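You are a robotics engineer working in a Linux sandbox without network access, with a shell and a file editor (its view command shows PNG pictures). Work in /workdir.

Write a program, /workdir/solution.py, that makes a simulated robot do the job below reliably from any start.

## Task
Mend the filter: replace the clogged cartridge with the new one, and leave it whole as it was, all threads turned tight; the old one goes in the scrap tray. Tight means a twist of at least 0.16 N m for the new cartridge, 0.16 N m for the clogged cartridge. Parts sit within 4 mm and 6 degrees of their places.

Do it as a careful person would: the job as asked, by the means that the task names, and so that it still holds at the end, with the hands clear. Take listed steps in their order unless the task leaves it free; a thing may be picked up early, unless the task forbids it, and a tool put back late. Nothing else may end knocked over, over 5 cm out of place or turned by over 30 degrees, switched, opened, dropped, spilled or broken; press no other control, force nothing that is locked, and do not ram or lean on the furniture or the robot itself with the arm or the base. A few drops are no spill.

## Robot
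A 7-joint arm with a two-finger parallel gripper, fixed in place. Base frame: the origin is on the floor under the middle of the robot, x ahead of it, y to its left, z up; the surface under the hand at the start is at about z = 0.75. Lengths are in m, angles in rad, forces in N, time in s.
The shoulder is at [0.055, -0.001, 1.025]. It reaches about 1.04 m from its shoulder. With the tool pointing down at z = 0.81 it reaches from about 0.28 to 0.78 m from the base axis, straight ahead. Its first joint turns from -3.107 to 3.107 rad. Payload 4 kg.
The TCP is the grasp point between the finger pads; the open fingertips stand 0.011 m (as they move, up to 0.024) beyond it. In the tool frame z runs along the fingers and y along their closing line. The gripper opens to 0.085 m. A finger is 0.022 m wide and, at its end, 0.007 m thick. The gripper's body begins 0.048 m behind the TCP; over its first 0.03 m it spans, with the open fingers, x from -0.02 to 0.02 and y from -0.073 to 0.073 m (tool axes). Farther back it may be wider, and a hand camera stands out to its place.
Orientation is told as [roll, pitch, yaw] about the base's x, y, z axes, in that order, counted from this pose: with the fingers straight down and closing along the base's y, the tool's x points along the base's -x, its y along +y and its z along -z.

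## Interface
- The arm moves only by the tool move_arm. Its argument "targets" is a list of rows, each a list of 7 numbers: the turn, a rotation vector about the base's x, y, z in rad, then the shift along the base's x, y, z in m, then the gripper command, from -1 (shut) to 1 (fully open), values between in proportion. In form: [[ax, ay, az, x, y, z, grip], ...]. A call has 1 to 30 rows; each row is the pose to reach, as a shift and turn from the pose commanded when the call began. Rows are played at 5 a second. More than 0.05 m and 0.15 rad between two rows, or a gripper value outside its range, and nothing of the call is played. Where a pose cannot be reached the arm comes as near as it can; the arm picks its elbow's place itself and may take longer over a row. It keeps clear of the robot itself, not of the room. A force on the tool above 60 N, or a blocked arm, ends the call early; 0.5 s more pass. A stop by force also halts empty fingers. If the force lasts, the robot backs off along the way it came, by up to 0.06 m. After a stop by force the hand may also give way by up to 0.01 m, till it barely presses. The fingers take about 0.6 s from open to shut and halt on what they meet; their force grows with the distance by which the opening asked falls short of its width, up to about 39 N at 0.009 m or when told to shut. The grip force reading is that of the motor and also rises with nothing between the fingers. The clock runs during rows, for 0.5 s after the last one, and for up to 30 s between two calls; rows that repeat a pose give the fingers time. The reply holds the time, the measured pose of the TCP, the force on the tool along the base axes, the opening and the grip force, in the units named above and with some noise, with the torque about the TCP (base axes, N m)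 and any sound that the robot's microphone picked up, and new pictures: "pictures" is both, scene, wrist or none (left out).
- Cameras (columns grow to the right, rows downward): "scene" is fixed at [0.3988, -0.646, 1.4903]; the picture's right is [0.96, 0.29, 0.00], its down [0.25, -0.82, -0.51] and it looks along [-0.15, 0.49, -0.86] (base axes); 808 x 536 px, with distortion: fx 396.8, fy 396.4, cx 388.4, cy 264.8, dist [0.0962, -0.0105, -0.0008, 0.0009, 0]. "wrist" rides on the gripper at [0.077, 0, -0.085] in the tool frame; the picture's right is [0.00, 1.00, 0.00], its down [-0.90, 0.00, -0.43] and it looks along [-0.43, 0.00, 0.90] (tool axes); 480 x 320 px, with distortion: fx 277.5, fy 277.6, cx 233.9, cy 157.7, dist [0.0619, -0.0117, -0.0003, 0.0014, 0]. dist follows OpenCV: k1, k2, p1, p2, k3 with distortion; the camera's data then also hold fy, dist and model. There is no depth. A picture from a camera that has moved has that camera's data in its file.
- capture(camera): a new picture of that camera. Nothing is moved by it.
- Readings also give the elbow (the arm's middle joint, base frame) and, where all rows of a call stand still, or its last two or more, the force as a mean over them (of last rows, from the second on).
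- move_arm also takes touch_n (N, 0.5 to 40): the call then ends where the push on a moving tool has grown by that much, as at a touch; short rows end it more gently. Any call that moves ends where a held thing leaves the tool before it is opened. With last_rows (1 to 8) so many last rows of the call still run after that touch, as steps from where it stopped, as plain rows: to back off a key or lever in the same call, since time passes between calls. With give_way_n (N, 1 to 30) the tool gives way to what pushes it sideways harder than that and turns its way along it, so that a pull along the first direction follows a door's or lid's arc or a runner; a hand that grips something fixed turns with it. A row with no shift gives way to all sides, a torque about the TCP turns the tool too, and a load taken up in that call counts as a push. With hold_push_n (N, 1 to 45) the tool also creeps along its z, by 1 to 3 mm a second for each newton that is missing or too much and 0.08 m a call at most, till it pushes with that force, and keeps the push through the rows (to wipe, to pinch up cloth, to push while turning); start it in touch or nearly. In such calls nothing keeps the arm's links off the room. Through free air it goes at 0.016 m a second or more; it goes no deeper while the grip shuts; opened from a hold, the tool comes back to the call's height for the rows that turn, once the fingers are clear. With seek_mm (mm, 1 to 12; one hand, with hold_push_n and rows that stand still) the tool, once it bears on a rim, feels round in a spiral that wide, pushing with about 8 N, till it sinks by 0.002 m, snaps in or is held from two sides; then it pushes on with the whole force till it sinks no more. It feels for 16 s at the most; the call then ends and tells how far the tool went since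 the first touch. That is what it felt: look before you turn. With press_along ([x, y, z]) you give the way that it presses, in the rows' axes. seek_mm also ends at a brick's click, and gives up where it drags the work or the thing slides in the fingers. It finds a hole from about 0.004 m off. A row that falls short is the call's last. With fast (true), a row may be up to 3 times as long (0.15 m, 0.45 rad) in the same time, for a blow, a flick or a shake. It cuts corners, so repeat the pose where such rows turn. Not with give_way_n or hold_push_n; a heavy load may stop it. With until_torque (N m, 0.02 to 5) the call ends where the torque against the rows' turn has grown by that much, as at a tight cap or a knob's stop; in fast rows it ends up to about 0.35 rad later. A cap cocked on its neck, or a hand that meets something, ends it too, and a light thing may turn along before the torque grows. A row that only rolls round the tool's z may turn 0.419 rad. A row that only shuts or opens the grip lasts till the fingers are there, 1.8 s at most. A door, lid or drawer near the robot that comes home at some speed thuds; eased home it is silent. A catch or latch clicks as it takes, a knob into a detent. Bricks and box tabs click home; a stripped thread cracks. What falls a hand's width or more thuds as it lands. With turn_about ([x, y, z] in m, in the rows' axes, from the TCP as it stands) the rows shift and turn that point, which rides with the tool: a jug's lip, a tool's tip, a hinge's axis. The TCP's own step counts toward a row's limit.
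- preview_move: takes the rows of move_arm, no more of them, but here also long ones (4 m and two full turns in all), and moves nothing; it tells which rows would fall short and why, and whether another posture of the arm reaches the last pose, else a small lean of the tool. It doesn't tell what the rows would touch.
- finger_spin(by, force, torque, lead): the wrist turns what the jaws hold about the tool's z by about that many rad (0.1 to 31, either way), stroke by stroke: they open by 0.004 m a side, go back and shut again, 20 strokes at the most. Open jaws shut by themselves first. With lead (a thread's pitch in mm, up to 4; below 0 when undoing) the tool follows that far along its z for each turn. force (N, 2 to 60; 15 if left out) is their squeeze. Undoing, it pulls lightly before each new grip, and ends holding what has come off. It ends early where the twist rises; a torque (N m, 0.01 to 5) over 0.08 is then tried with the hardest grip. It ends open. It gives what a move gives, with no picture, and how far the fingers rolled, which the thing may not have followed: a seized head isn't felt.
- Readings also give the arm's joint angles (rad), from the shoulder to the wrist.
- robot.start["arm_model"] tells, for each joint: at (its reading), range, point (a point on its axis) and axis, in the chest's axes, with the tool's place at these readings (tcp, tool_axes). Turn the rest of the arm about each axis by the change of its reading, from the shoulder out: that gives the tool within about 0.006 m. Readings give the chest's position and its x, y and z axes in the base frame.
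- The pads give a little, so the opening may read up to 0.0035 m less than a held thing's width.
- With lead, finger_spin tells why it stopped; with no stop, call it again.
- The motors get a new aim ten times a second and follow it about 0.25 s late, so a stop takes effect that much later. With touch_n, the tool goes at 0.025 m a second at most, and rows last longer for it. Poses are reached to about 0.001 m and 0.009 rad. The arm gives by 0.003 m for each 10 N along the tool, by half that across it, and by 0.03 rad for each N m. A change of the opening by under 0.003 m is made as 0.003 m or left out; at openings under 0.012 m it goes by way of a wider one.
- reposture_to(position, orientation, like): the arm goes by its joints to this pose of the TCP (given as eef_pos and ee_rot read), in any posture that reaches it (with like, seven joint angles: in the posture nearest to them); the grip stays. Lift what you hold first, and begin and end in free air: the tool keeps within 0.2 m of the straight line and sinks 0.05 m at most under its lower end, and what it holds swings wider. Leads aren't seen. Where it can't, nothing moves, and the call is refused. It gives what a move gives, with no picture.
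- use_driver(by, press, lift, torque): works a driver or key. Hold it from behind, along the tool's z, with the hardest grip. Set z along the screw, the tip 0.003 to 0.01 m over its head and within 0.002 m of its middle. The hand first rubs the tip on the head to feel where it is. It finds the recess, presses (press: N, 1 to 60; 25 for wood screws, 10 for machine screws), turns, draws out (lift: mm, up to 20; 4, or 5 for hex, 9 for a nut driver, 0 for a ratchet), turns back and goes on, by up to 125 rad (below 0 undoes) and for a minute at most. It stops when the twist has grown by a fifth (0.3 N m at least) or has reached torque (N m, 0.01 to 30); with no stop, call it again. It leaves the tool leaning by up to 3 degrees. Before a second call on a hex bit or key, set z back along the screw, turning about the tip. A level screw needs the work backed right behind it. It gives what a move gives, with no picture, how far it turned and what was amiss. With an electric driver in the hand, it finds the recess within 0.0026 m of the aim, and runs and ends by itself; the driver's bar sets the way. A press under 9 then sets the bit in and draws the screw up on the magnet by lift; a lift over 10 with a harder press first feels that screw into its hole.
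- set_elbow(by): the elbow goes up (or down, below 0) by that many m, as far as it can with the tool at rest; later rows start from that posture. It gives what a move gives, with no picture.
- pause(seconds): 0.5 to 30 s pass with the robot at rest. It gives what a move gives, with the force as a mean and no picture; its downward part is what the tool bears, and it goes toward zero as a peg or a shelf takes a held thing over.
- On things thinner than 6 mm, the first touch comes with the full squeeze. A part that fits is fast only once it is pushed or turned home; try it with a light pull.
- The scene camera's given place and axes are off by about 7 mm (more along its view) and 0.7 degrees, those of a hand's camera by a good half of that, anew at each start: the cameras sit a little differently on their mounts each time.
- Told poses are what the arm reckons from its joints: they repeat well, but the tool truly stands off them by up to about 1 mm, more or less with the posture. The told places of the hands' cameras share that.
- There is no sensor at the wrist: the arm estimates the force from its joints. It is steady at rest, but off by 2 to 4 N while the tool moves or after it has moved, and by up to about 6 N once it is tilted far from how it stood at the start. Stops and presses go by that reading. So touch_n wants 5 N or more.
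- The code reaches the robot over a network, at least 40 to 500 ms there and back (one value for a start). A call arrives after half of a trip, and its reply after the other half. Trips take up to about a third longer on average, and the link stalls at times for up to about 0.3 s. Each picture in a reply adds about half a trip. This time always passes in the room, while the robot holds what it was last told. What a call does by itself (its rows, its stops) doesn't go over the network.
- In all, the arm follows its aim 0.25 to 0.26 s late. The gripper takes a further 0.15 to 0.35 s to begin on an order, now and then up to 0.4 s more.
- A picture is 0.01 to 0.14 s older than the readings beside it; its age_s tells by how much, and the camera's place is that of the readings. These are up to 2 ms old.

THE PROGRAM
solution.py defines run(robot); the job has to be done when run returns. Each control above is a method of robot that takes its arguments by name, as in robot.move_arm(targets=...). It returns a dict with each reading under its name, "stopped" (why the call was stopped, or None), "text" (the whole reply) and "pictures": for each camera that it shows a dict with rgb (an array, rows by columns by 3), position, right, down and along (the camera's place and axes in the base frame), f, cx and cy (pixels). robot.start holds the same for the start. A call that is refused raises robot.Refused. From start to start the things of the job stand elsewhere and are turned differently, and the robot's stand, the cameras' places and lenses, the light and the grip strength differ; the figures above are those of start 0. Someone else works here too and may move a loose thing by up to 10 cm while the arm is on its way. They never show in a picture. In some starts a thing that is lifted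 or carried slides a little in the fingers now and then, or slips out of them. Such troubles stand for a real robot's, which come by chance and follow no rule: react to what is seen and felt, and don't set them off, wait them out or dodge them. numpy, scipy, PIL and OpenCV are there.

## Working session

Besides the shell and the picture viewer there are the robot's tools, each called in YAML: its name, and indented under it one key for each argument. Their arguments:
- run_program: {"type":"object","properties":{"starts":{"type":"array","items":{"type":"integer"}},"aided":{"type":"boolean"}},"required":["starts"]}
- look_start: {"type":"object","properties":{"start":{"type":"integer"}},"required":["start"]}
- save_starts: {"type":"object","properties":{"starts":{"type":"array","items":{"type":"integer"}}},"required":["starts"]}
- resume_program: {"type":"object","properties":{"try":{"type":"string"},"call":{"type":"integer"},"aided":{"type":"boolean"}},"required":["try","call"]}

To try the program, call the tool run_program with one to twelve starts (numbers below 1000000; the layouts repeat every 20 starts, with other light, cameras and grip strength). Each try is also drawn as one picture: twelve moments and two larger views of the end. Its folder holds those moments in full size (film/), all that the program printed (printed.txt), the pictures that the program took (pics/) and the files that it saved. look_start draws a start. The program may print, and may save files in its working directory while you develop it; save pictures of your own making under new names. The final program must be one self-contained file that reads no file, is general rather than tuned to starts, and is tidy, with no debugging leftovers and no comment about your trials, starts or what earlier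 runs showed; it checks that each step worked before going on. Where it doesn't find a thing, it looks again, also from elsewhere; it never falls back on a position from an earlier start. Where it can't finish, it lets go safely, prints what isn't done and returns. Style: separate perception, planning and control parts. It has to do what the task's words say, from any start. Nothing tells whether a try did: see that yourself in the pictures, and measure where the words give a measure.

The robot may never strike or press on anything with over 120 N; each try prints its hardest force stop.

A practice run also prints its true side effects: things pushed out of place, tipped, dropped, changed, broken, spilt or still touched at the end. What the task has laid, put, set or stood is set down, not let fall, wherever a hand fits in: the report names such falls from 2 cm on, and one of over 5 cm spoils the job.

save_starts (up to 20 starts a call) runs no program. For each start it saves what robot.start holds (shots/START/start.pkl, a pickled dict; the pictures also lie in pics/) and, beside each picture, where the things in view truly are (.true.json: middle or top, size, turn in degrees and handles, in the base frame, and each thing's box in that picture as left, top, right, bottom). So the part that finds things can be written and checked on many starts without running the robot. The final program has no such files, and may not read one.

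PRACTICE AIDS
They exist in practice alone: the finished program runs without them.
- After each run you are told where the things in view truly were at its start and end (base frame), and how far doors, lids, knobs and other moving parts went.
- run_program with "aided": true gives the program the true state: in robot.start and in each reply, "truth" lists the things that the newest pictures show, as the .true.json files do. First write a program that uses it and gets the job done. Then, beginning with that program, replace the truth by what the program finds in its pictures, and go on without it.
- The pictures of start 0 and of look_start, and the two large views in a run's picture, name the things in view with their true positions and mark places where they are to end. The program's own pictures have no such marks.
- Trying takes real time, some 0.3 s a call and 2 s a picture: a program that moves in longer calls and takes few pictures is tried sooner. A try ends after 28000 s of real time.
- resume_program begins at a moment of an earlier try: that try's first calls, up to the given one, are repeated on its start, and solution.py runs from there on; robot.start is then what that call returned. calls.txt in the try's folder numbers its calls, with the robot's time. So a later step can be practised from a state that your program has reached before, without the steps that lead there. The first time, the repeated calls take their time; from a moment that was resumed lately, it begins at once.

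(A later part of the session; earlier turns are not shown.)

View /workdir/dev/m0.png

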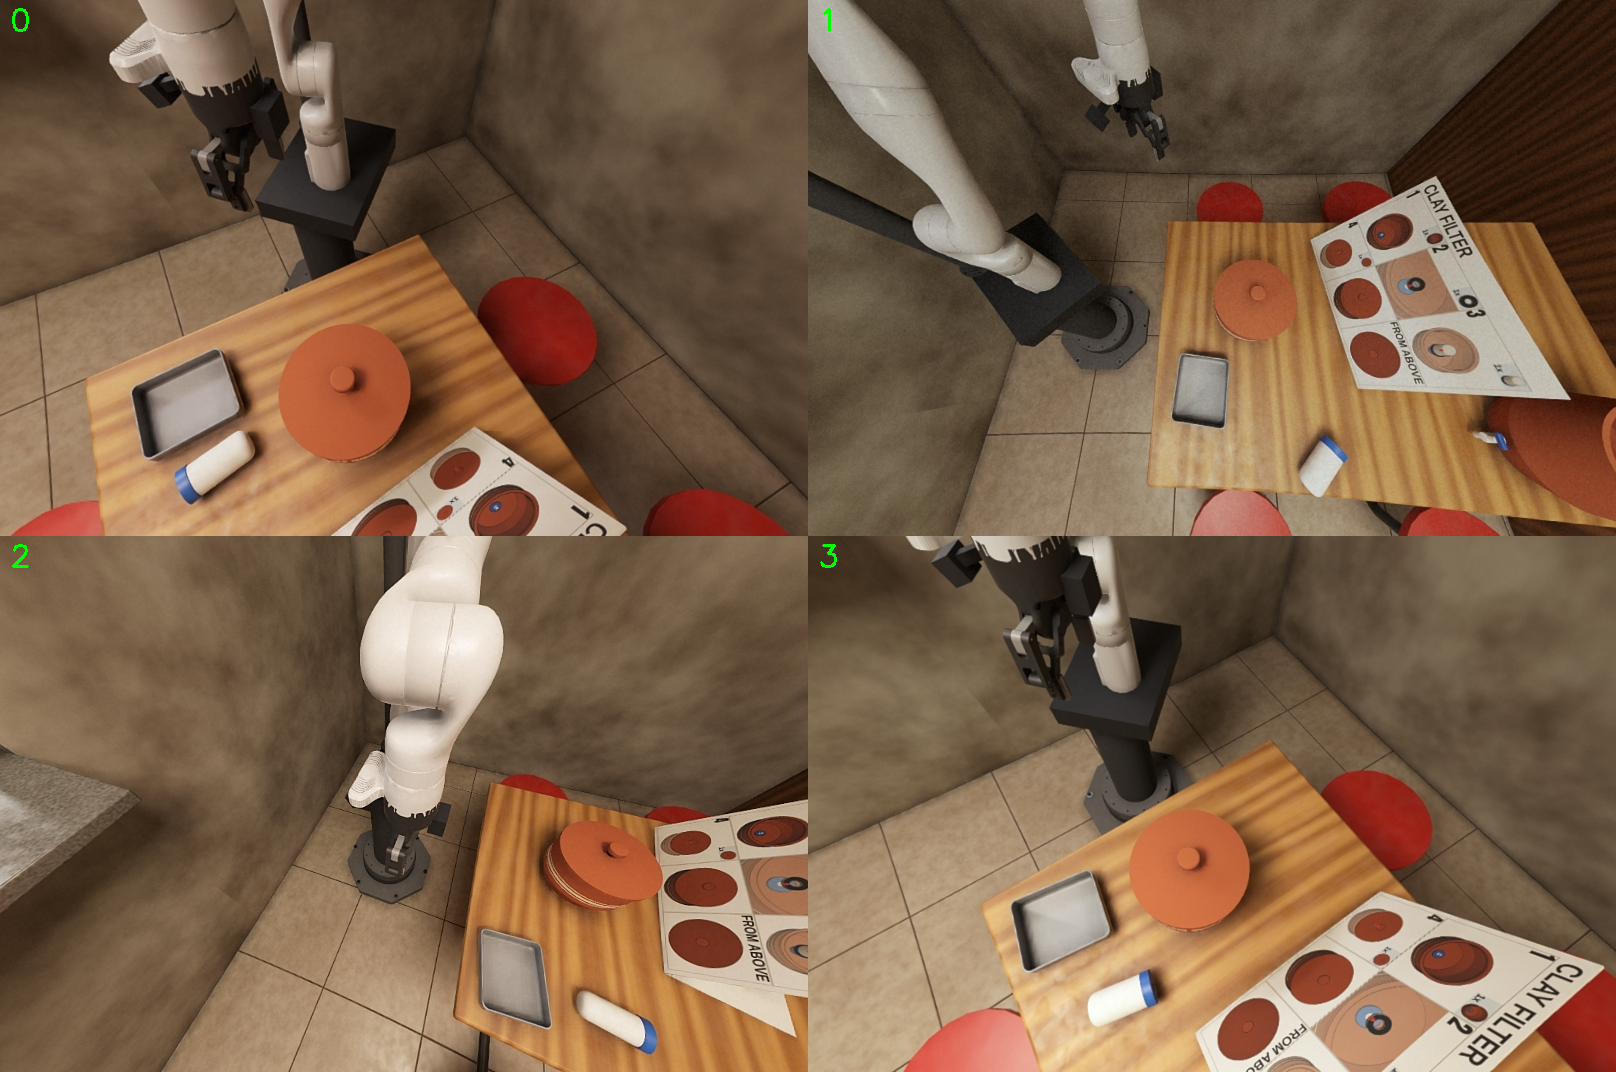

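View /workdir/dev/m1.png

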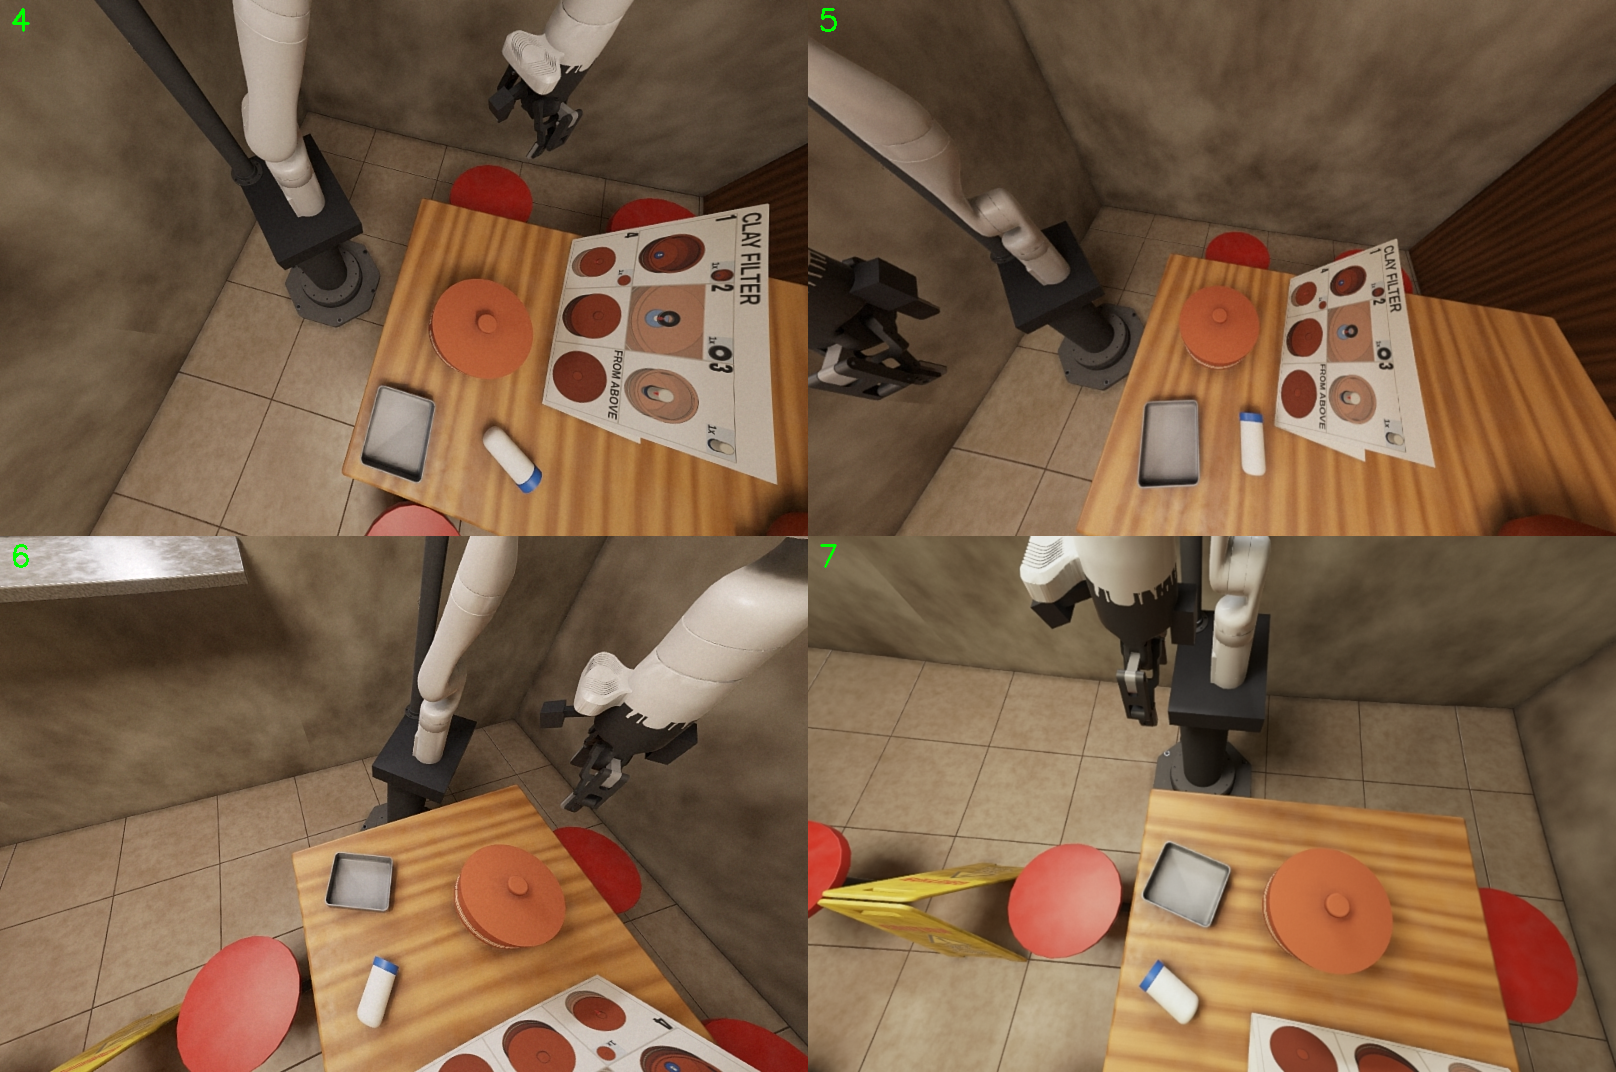

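View /workdir/dev/m2.png

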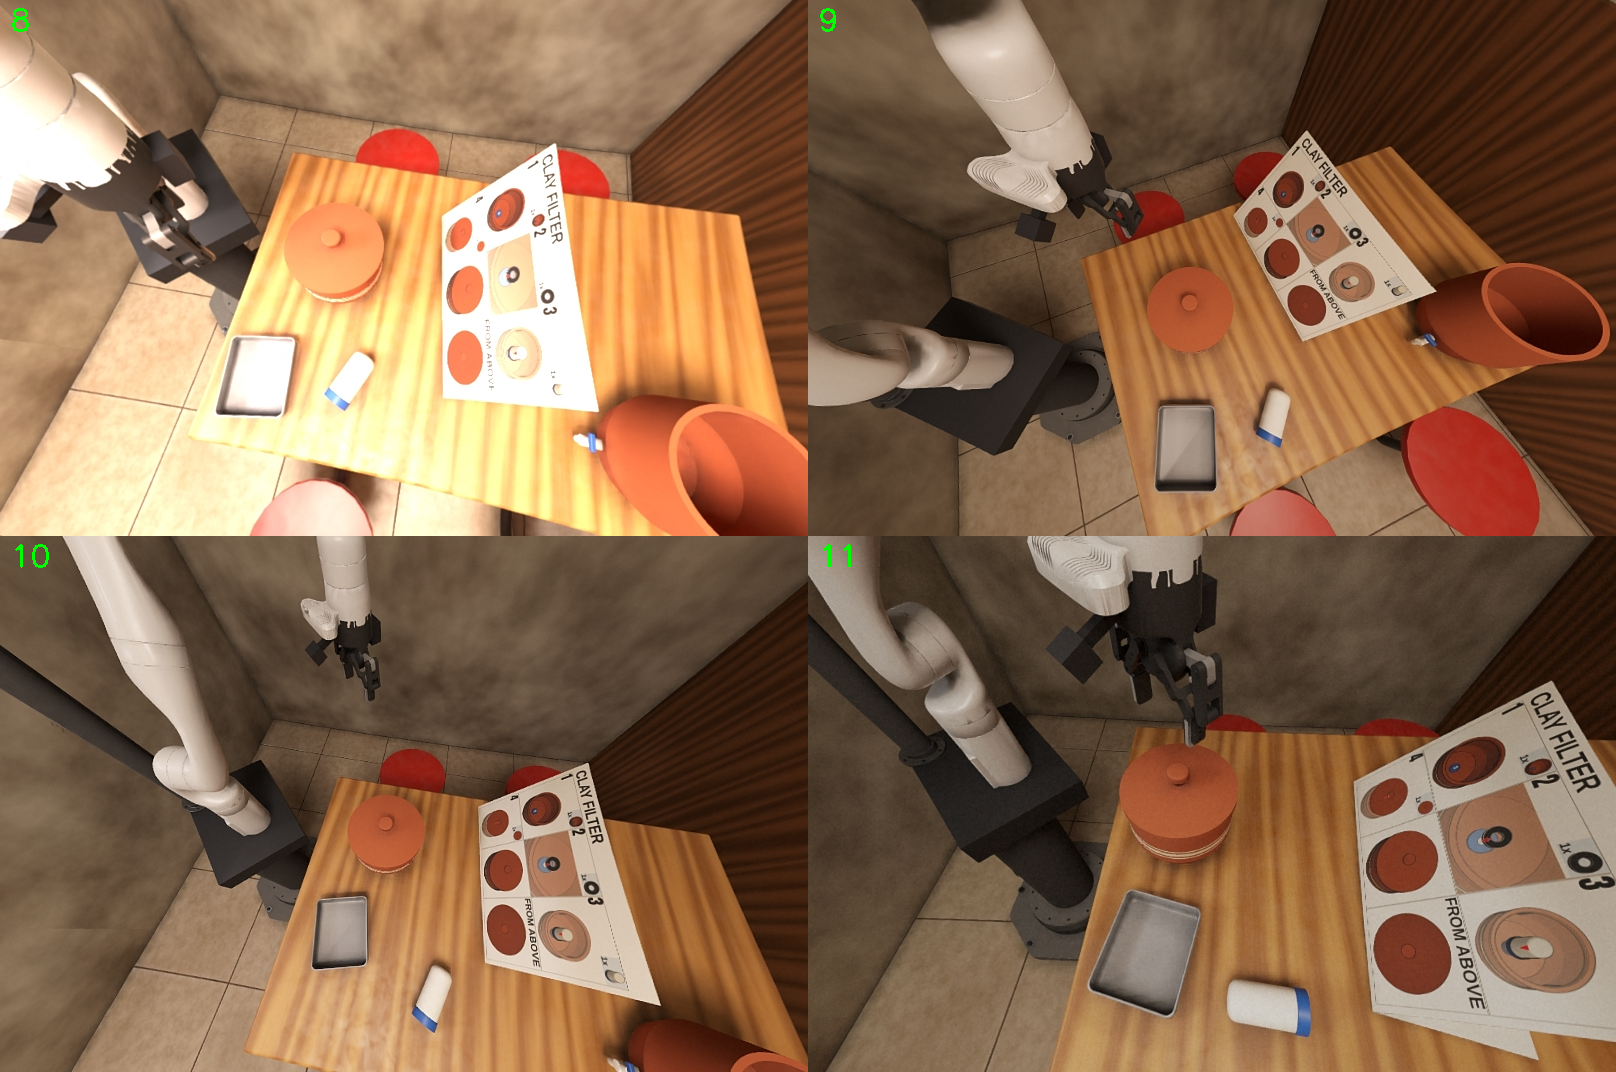

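View /workdir/dev/m3.png

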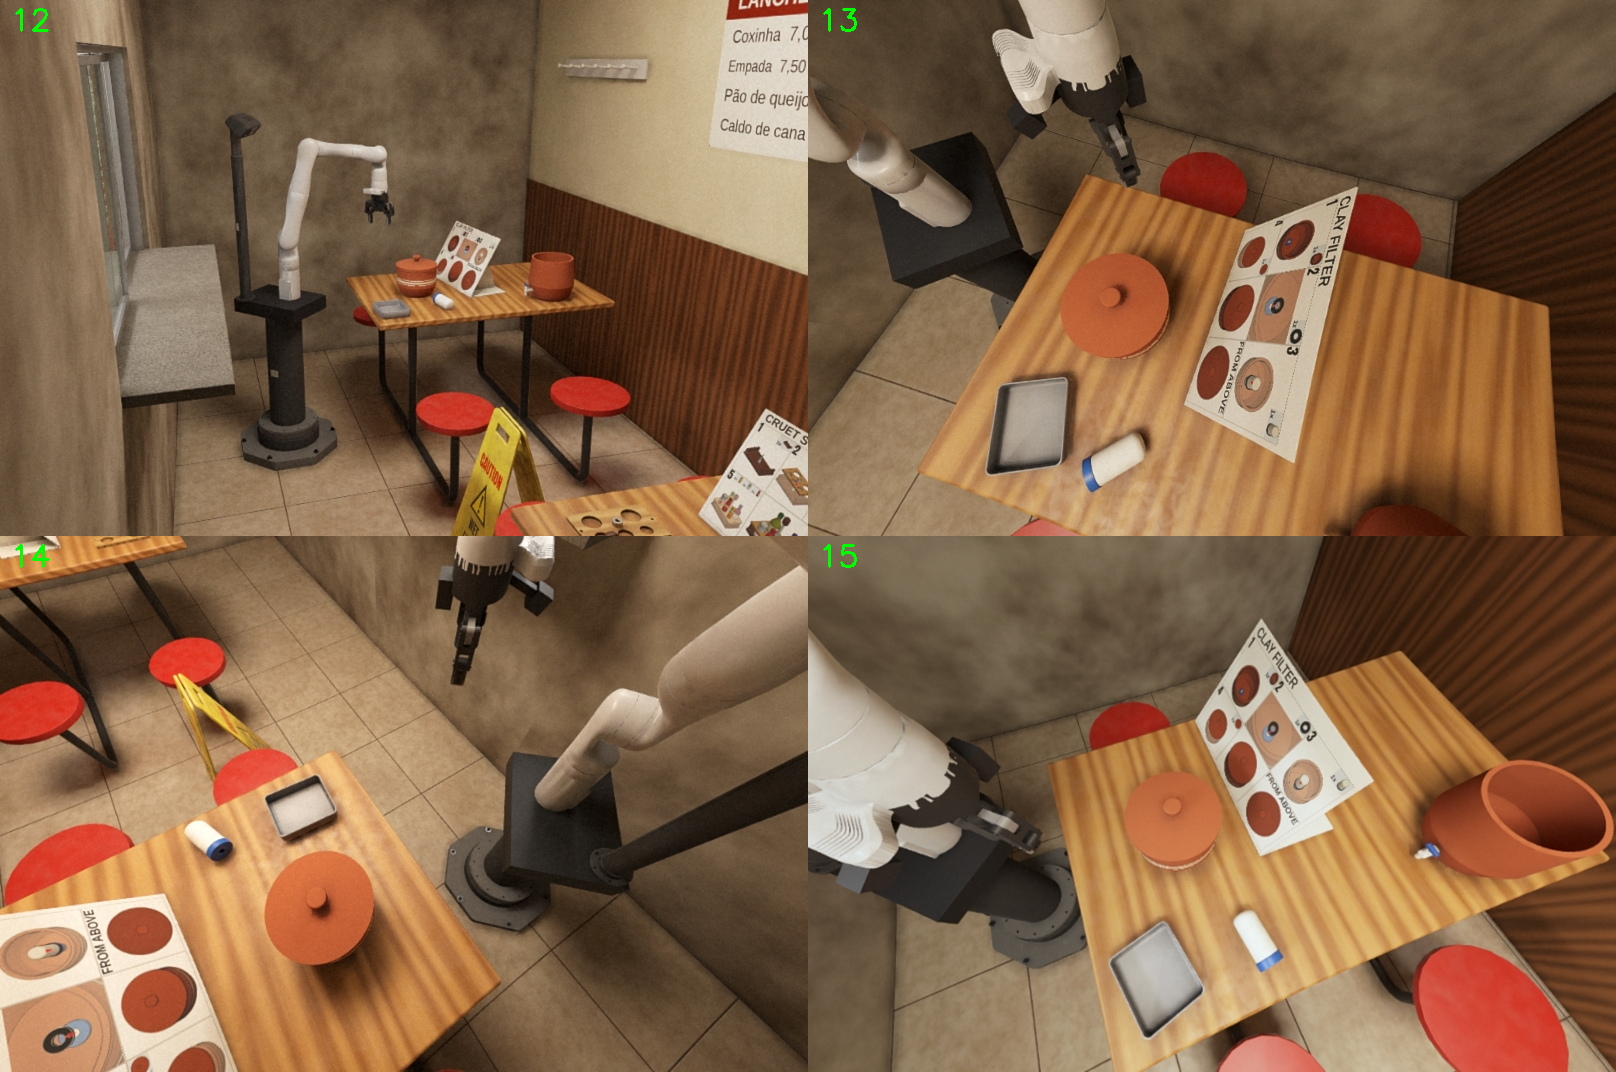

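View /workdir/dev/m4.png

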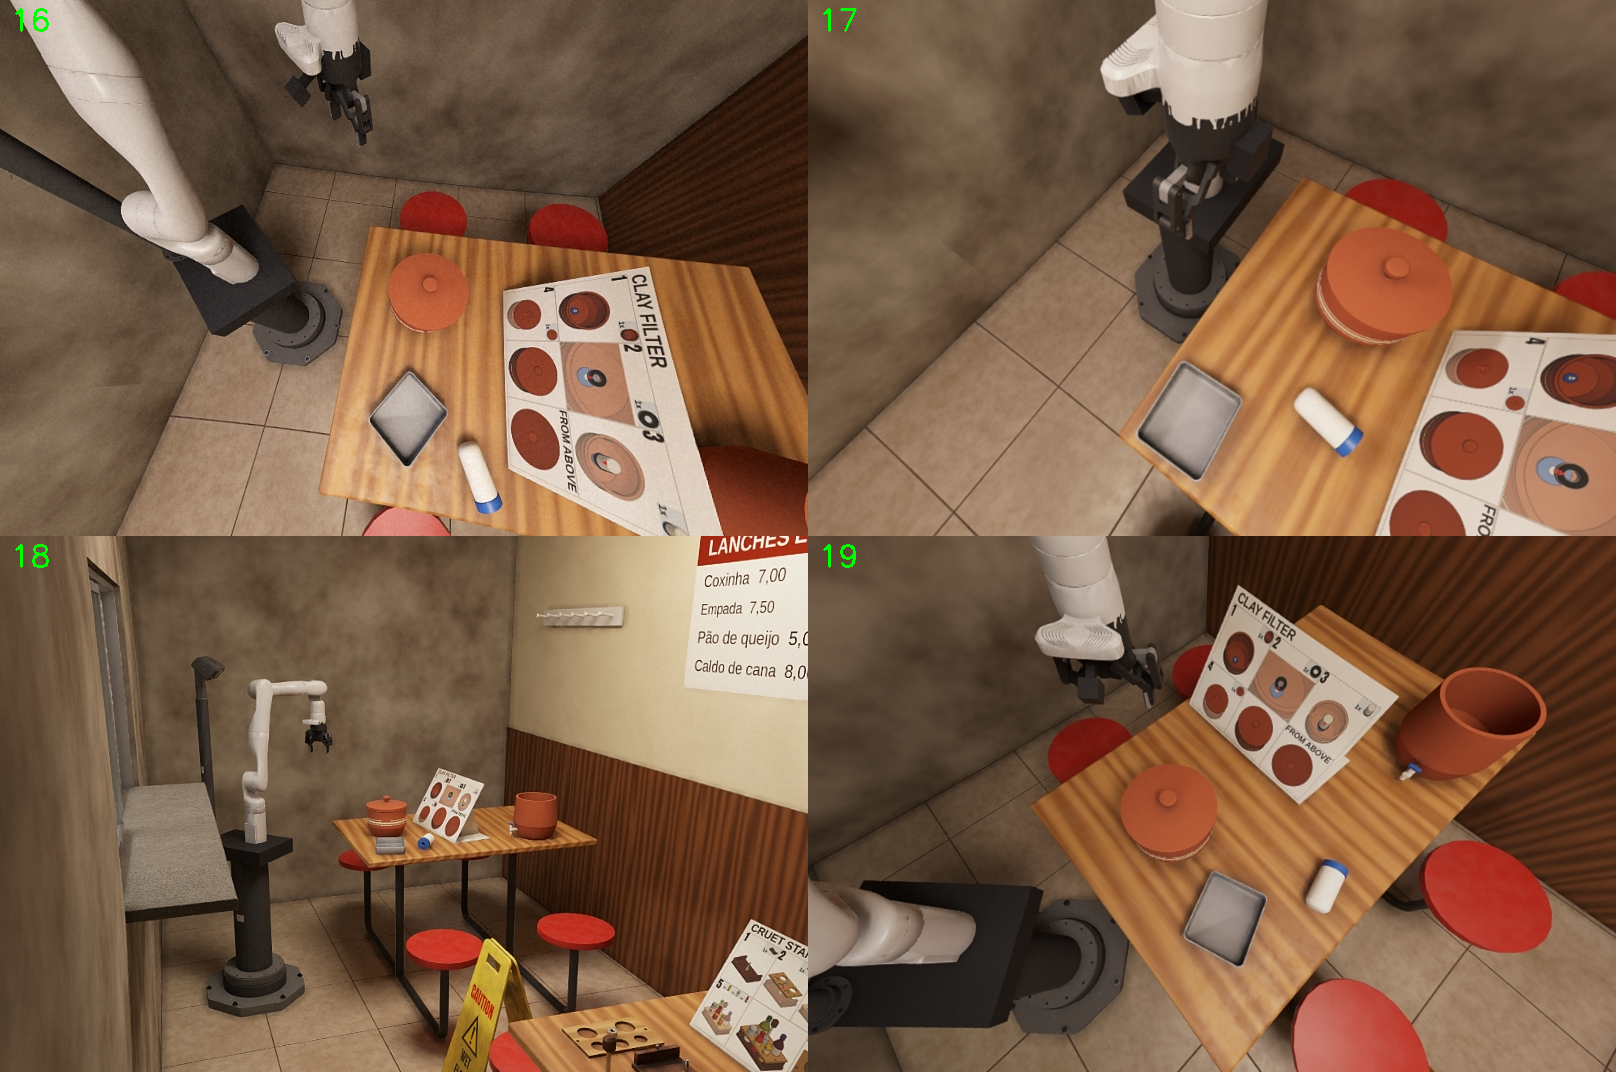

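```bash
cd /workdir; python3 -c "
import pickle,cv2,numpy as np,json
d=pickle.load(open('shots/11/start.pkl','rb'))
im=d['pictures']['scene']['rgb'][:,:,::-1].copy()
c=im[130:536,530:808]
c=cv2.rotate(c,cv2.ROTATE_90_COUNTERCLOCKWISE)
cv2.imwrite('dev/a.png',cv2.resize(c,None,fx=3.5,fy=3.5,interpolation=cv2.INTER_CUBIC))
"
```

```text
(no output)
```

View /workdir/dev/a.png

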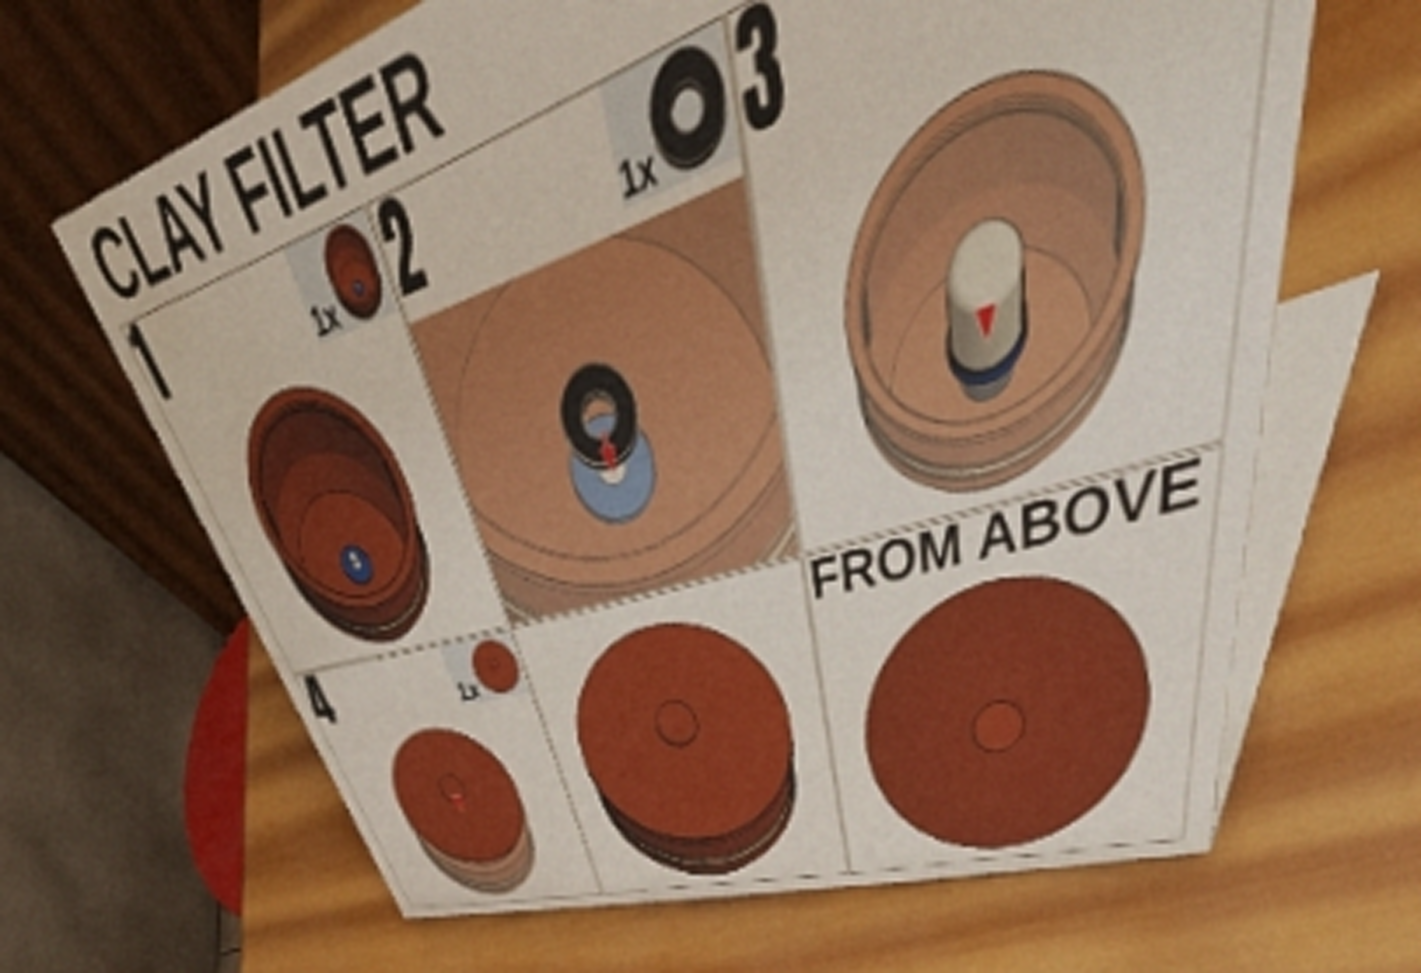

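```bash
cd /workdir; cat > dev/rect.py <<'E'
import pickle,cv2,numpy as np,json
def project(p,P):
    P=np.asarray(P,float); d=P-p['position']
    z=d@p['along']; x=d@p['right']/z; y=d@p['down']/z
    k1,k2,p1,p2,k3=p['dist']; r2=x*x+y*y
    s=1+k1*r2+k2*r2*r2+k3*r2**3
    xd=x*s+2*p1*x*y+p2*(r2+2*x*x); yd=y*s+p1*(r2+2*y*y)+2*p2*x*y
    u=p['f']*xd+p['cx']; v=p['fy']*yd+p['cy']
    bad=(z<=0)|(r2>4)
    return np.where(bad,-1,u),np.where(bad,-1,v)
if __name__=='__main__':
  ims=[]
  for s in range(20):
    d=pickle.load(open(f'shots/{s}/start.pkl','rb'))
    T={t['name']:t for t in json.load(open(f'shots/{s}/pics/000_scene.true.json'))['things']}
    pot=np.array(T['clay filter pot']['centre'][:2]); a=np.arctan2(pot[1],pot[0])
    ex=np.array([np.cos(a),np.sin(a)]); ey=np.array([-ex[1],ex[0]])
    res=0.003
    I,J=np.mgrid[0:400,0:400]
    X=(1.15-I*res); Y=(0.55-J*res)
    P=np.stack([X*ex[0]+Y*ey[0],X*ex[1]+Y*ey[1],X*0+0.75],-1)
    p=d['pictures']['scene']
    u,v=project(p,P)
    im=cv2.remap(p['rgb'][:,:,::-1].copy(),u.astype('f4'),v.astype('f4'),cv2.INTER_LINEAR)
    def px(q): return (int((0.55-np.dot(q,ey))/res),int((1.15-np.dot(q,ex))/res))
    cv2.circle(im,px(pot),int(0.097/res),(0,255,0),1)
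    cv2.circle(im,px([0.055,0]),int(0.72/res),(255,255,0),1)
    cv2.circle(im,px([0.055,0]),3,(255,255,0),-1)
    cv2.putText(im,str(s),(10,30),0,1,(0,255,0),2)
    ims.append(im)
  cv2.imwrite('dev/a.png',np.vstack([np.hstack(ims[i*5:i*5+5]) for i in range(4)]))
E
python3 dev/rect.py
```

```text
(no output)
```

View /workdir/dev/a.png

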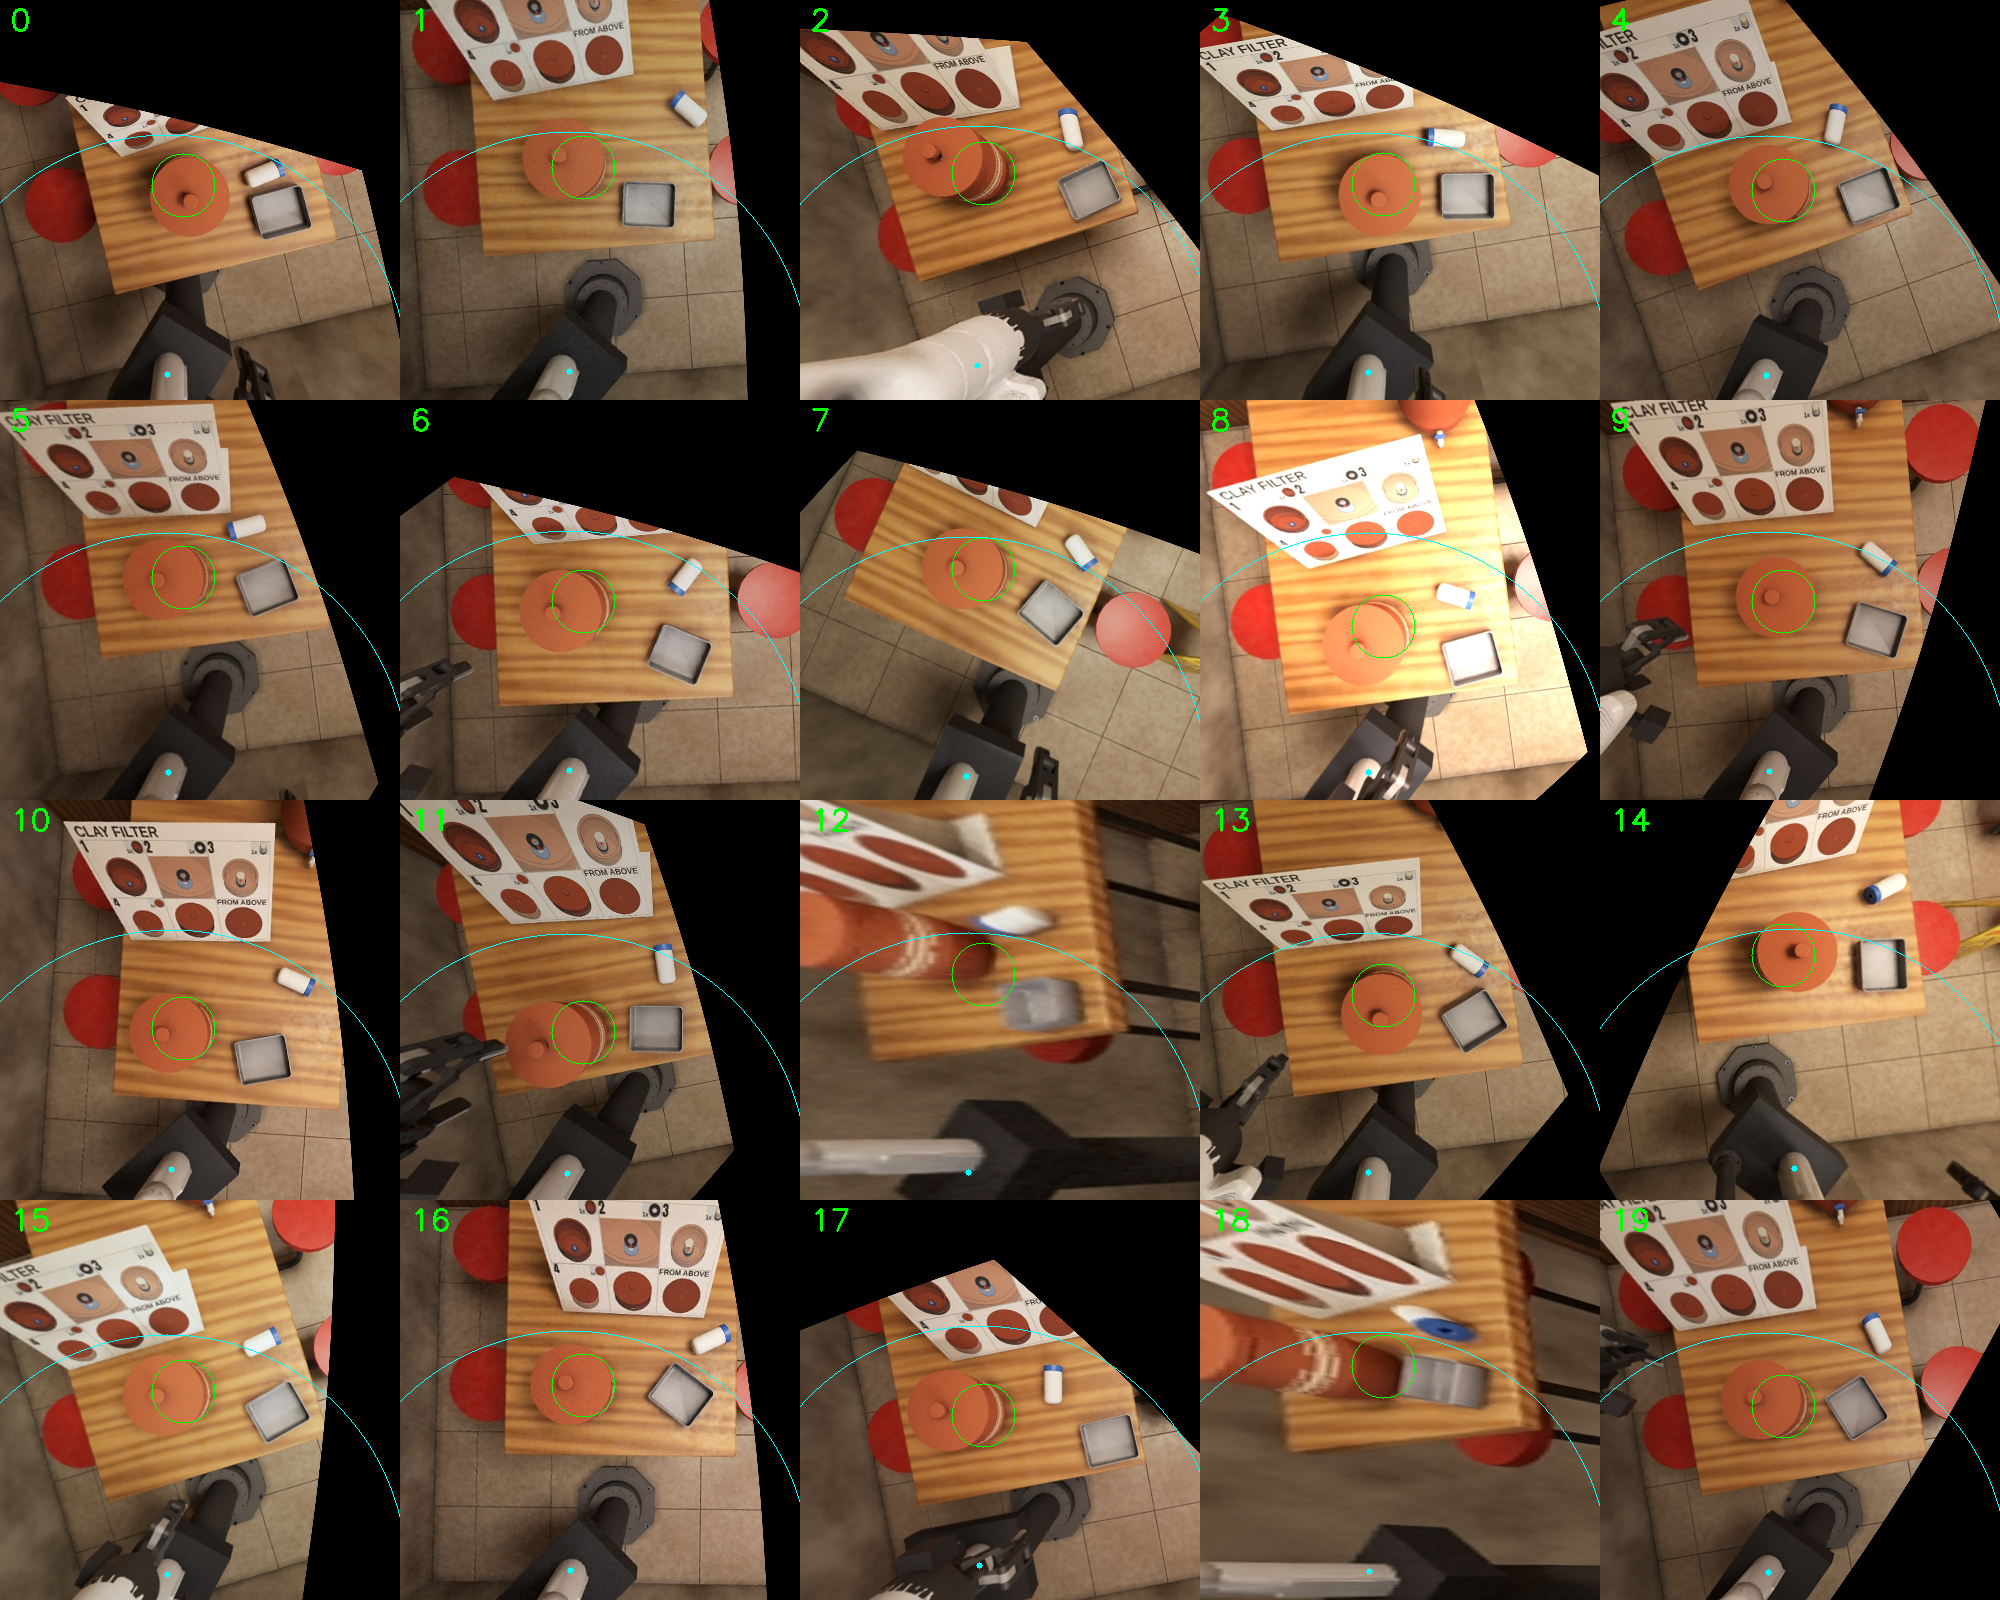

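```bash
cd /workdir; cat > dev/xlib.py <<'E'
import numpy as np, cv2, pickle, json, os
from scipy.spatial.transform import Rotation as Rot
R0=np.diag([-1.,1.,-1.])
def rotv(v): return Rot.from_rotvec(v).as_matrix()
def down(yaw,pitch=0.0):
    # heading yaw: direction in which the camera looks; pitch>0 leans the fingers that way
    return rotv([0,0,yaw])@rotv([0,-pitch,0])@R0
class X:
    def __init__(s,robot):
        s.r=robot; s.last=robot.start; s.sync(); s.g=1.0; s.n=0; s.log=[]
    def pose(s):
        return np.array(s.last['eef_pos']),Rot.from_euler('xyz',s.last['ee_rot']).as_matrix()@R0
    def sync(s): s.p,s.R=s.pose()
    def show(s,tag,r):
        s.last=r
        print(tag,'|',r['text'].replace('\n','; ')[:900])
        s.log.append((tag,{k:v for k,v in r.items()}))
        return r
    def go(s,p=None,R=None,g=None,step=0.04,astep=0.13,hold=0,tag='go',**kw):
        p=s.p if p is None else np.array(p,float); R=s.R if R is None else R
        if g is not None: s.g=g
        dp=p-s.p; dv=Rot.from_matrix(R@s.R.T).as_rotvec()
        n=int(max(1,np.ceil(np.linalg.norm(dp)/step),np.ceil(np.linalg.norm(dv)/astep)))
        pics=kw.pop('pictures',None)
        done=0
        while done<n:
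            m=min(30-hold,n-done)
            rows=[[*(dv*(i+1)/n),*(dp*(i+1)/n),s.g] for i in range(m)]
            done+=m
            k=dict(kw)
            if done==n:
                rows+=[rows[-1]]*hold
                if pics: k['pictures']=pics
            r=s.show(tag,s.r.move_arm(targets=[[float(x) for x in q] for q in rows],**k))
            if r['stopped']:
                s.sync(); return r
        s.p,s.R=p,R
        return r
    def grip(s,g,n=4,**kw):
        s.g=g
        return s.show('grip',s.r.move_arm(targets=[[0,0,0,0,0,0,g]]*n,**kw))
    def cap(s,c='wrist'):
        r=s.r.capture(camera=c); s.log.append(('cap',r)); print('cap',r.get('truth')); return r
    def save(s):
        pickle.dump(s.log,open('log.pkl','wb'))
E
cat > dev/e1.py <<'E'
def run(robot):
    x=X(robot)
    try:
        T={t['name']:t for t in robot.start['truth']}
        lid=np.array(T['clay filter lid']['centre']); az=np.arctan2(lid[1],lid[0]-0.055)
        ex=np.array([np.cos(az),np.sin(az),0]); ey=np.array([-ex[1],ex[0],0])
        x.go([*lid[:2],1.12],down(az),pictures='both')
        x.go([*lid[:2],1.0],pictures='wrist')
        x.go([*lid[:2],0.934],pictures='wrist',touch_n=8)
        x.grip(-1,pictures='both')
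        x.go([*lid[:2],0.96],step=0.01,hold=3,pictures='both')
        spot=lid+ey*0.17-ex*0.15
        x.go([*spot[:2],0.96],pictures='both')
        x.go([*spot[:2],0.83],hold=3)
        x.go([*spot[:2],0.79],touch_n=6,step=0.005,pictures='both')
        x.show('pause',robot.pause(seconds=1))
        x.grip(1)
        x.go([*spot[:2],1.0],pictures='both')
        x.go([*lid[:2],1.05],pictures='both')
        x.go([*lid[:2],0.95],pictures='wrist')
        x.go([*(lid[:2]-0.05*ex[:2]),0.95],pictures='wrist')
    finally:
        x.save()
E
cat dev/xlib.py dev/e1.py > solution.py
```

```text
(no output)
```

run_program:
  starts: [0]
  aided: true

```text
start 0: the program ran to its end; ended at 29 s after 14 calls; force stops 0; side effects: none; picture: runs/003_start0/film.png
truly, at the start (base frame, m): clay filter pot middle [0.302, -0.512, 0.82], turned -135.0 degrees; clay filter lid middle [0.302, -0.512, 0.908], turned -135.0 degrees; new cartridge middle [0.133, -0.656, 0.776], turned 54.0 degrees; scrap tray top [0.032, -0.588, 0.754], turned -134.0 degrees; scrap tray middle [0.032, -0.588, 0.767], turned -134.0 degrees
truly, at the end (base frame, m): clay filter pot middle [0.302, -0.512, 0.82], turned -135.0 degrees; clay filter lid middle [0.39, -0.304, 0.776], turned -135.0 degrees; new cartridge middle [0.133, -0.656, 0.776], turned 54.0 degrees; clogged cartridge middle [0.302, -0.512, 0.825], turned -135.0 degrees; scrap tray top [0.032, -0.588, 0.754], turned -134.0 degrees; leaflet middle [0.454, -0.703, 0.883], turned -130.0 degrees; scrap tray middle [0.032, -0.588, 0.767], turned -134.0 degrees
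 0.02]; grip_width: 0.0357; grip_force: 38.7; joint angles: [-0.131, 0.853, 0.993, 1.854, -0.885, 0.956, -2.726]; elbow: [0.377, -0.0502, 1.2969]; chest position: [0.0002, -0.0001, 1.0245]; chest axes: [[1.0, 0.0, -0.0001], [0.0, 1.0, 0.0001], [0.0001, -0.0001, 1.0]]
grip | time: 22.4; eef_pos: [0.3903, -0.303, 0.8022]; ee_rot: [0.002, 0.0, -1.121]; force: [-0.2, -0.3, -0.5]; mean force: [-0.42, -0.21, -1.11]; torque: [0.07, -0.01, 0.01]; grip_width: 0.0847; grip_force: 0.1; joint angles: [-0.131, 0.853, 0.993, 1.852, -0.887, 0.956, -2.726]; elbow: [0.377, -0.0502, 1.2969]; joints allow a turn about the tool's z of: [0.524, -6.283]; chest position: [0.0001, -0.0, 1.0245]; chest axes: [[1.0, 0.0, 0.0], [0.0, 1.0, 0.0], [0.0, 0.0, 1.0]]
go | time: 24.0; eef_pos: [0.3891, -0.3026, 1.0005]; ee_rot: [0.002, -0.002, -1.122]; force: [1.7, -0.6, 0.7]; torque: [0.14, 0.33, -0.08]; grip_width: 0.0847; grip_force: 0.1; joint angles: [0.028, 0.618, 1.306, 1.583, -0.604, 1.407, -2.932]; elbow: [0.309, -0.0029, 1.364]; joints allow a turn about the tool's z of: [0.524, -6.283]; chest position: [0.0001, -0.0, 1.0245]; chest axes: [[1.0, 0.0, 0.0], [0.0, 1.0, 0.0], [0.0, 0.0, 1.0]]
go | time: 26.1; eef_pos: [0.3013, -0.5114, 1.049]; ee_rot: [0.002, 0.005, -1.12]; force: [0.8, 1.0, -1.1]; torque: [-0.04, 0.17, -0.07]; grip_width: 0.0847; grip_force: 0.1; joint angles: [-0.698, 0.792, 1.119, 0.962, -0.703, 1.724, -2.721]; elbow: [0.287, -0.2021, 1.3159]; joints allow a turn about the tool's z of: [0.349, -6.283]; chest position: [0.0001, -0.0, 1.0245]; chest axes: [[1.0, 0.0, 0.0], [0.0, 1.0, 0.0], [0.0, 0.0, 1.0]]
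go | time: 27.5; eef_pos: [0.3014, -0.5116, 0.9497]; ee_rot: [0.002, 0.0, -1.12]; force: [1.1, 0.6, 0.1]; torque: [-0.01, 0.26, 0.05]; grip_width: 0.0847; grip_force: 0.0; joint angles: [-0.635, 0.867, 1.108, 1.213, -0.757, 1.482, -2.627]; elbow: [0.3159, -0.2001, 1.2921]; joints allow a turn about the tool's z of: [0.524, -6.283]; chest position: [0.0001, -0.0, 1.0245]; chest axes: [[1.0, 0.0, 0.0], [0.0, 1.0, 0.0], [0.0, 0.0, 1.0]]
go | time: 28.6; eef_pos: [0.2804, -0.466, 0.9505]; ee_rot: [0.002, -0.003, -1.121]; force: [1.9, -1.4, 0.8]; torque: [0.19, 0.31, 0.11]; grip_width: 0.0847; grip_force: 0.1; joint angles: [-0.531, 0.775, 1.15, 1.431, -0.71, 1.386, -2.564]; elbow: [0.313, -0.159, 1.3211]; joints allow a turn about the tool's z of: [0.698, -6.283]; chest position: [0.0001, -0.0, 1.0245]; chest axes: [[1.0, 0.0, 0.0], [0.0, 1.0, 0.0], [0.0, 0.0, 1.0]]
```

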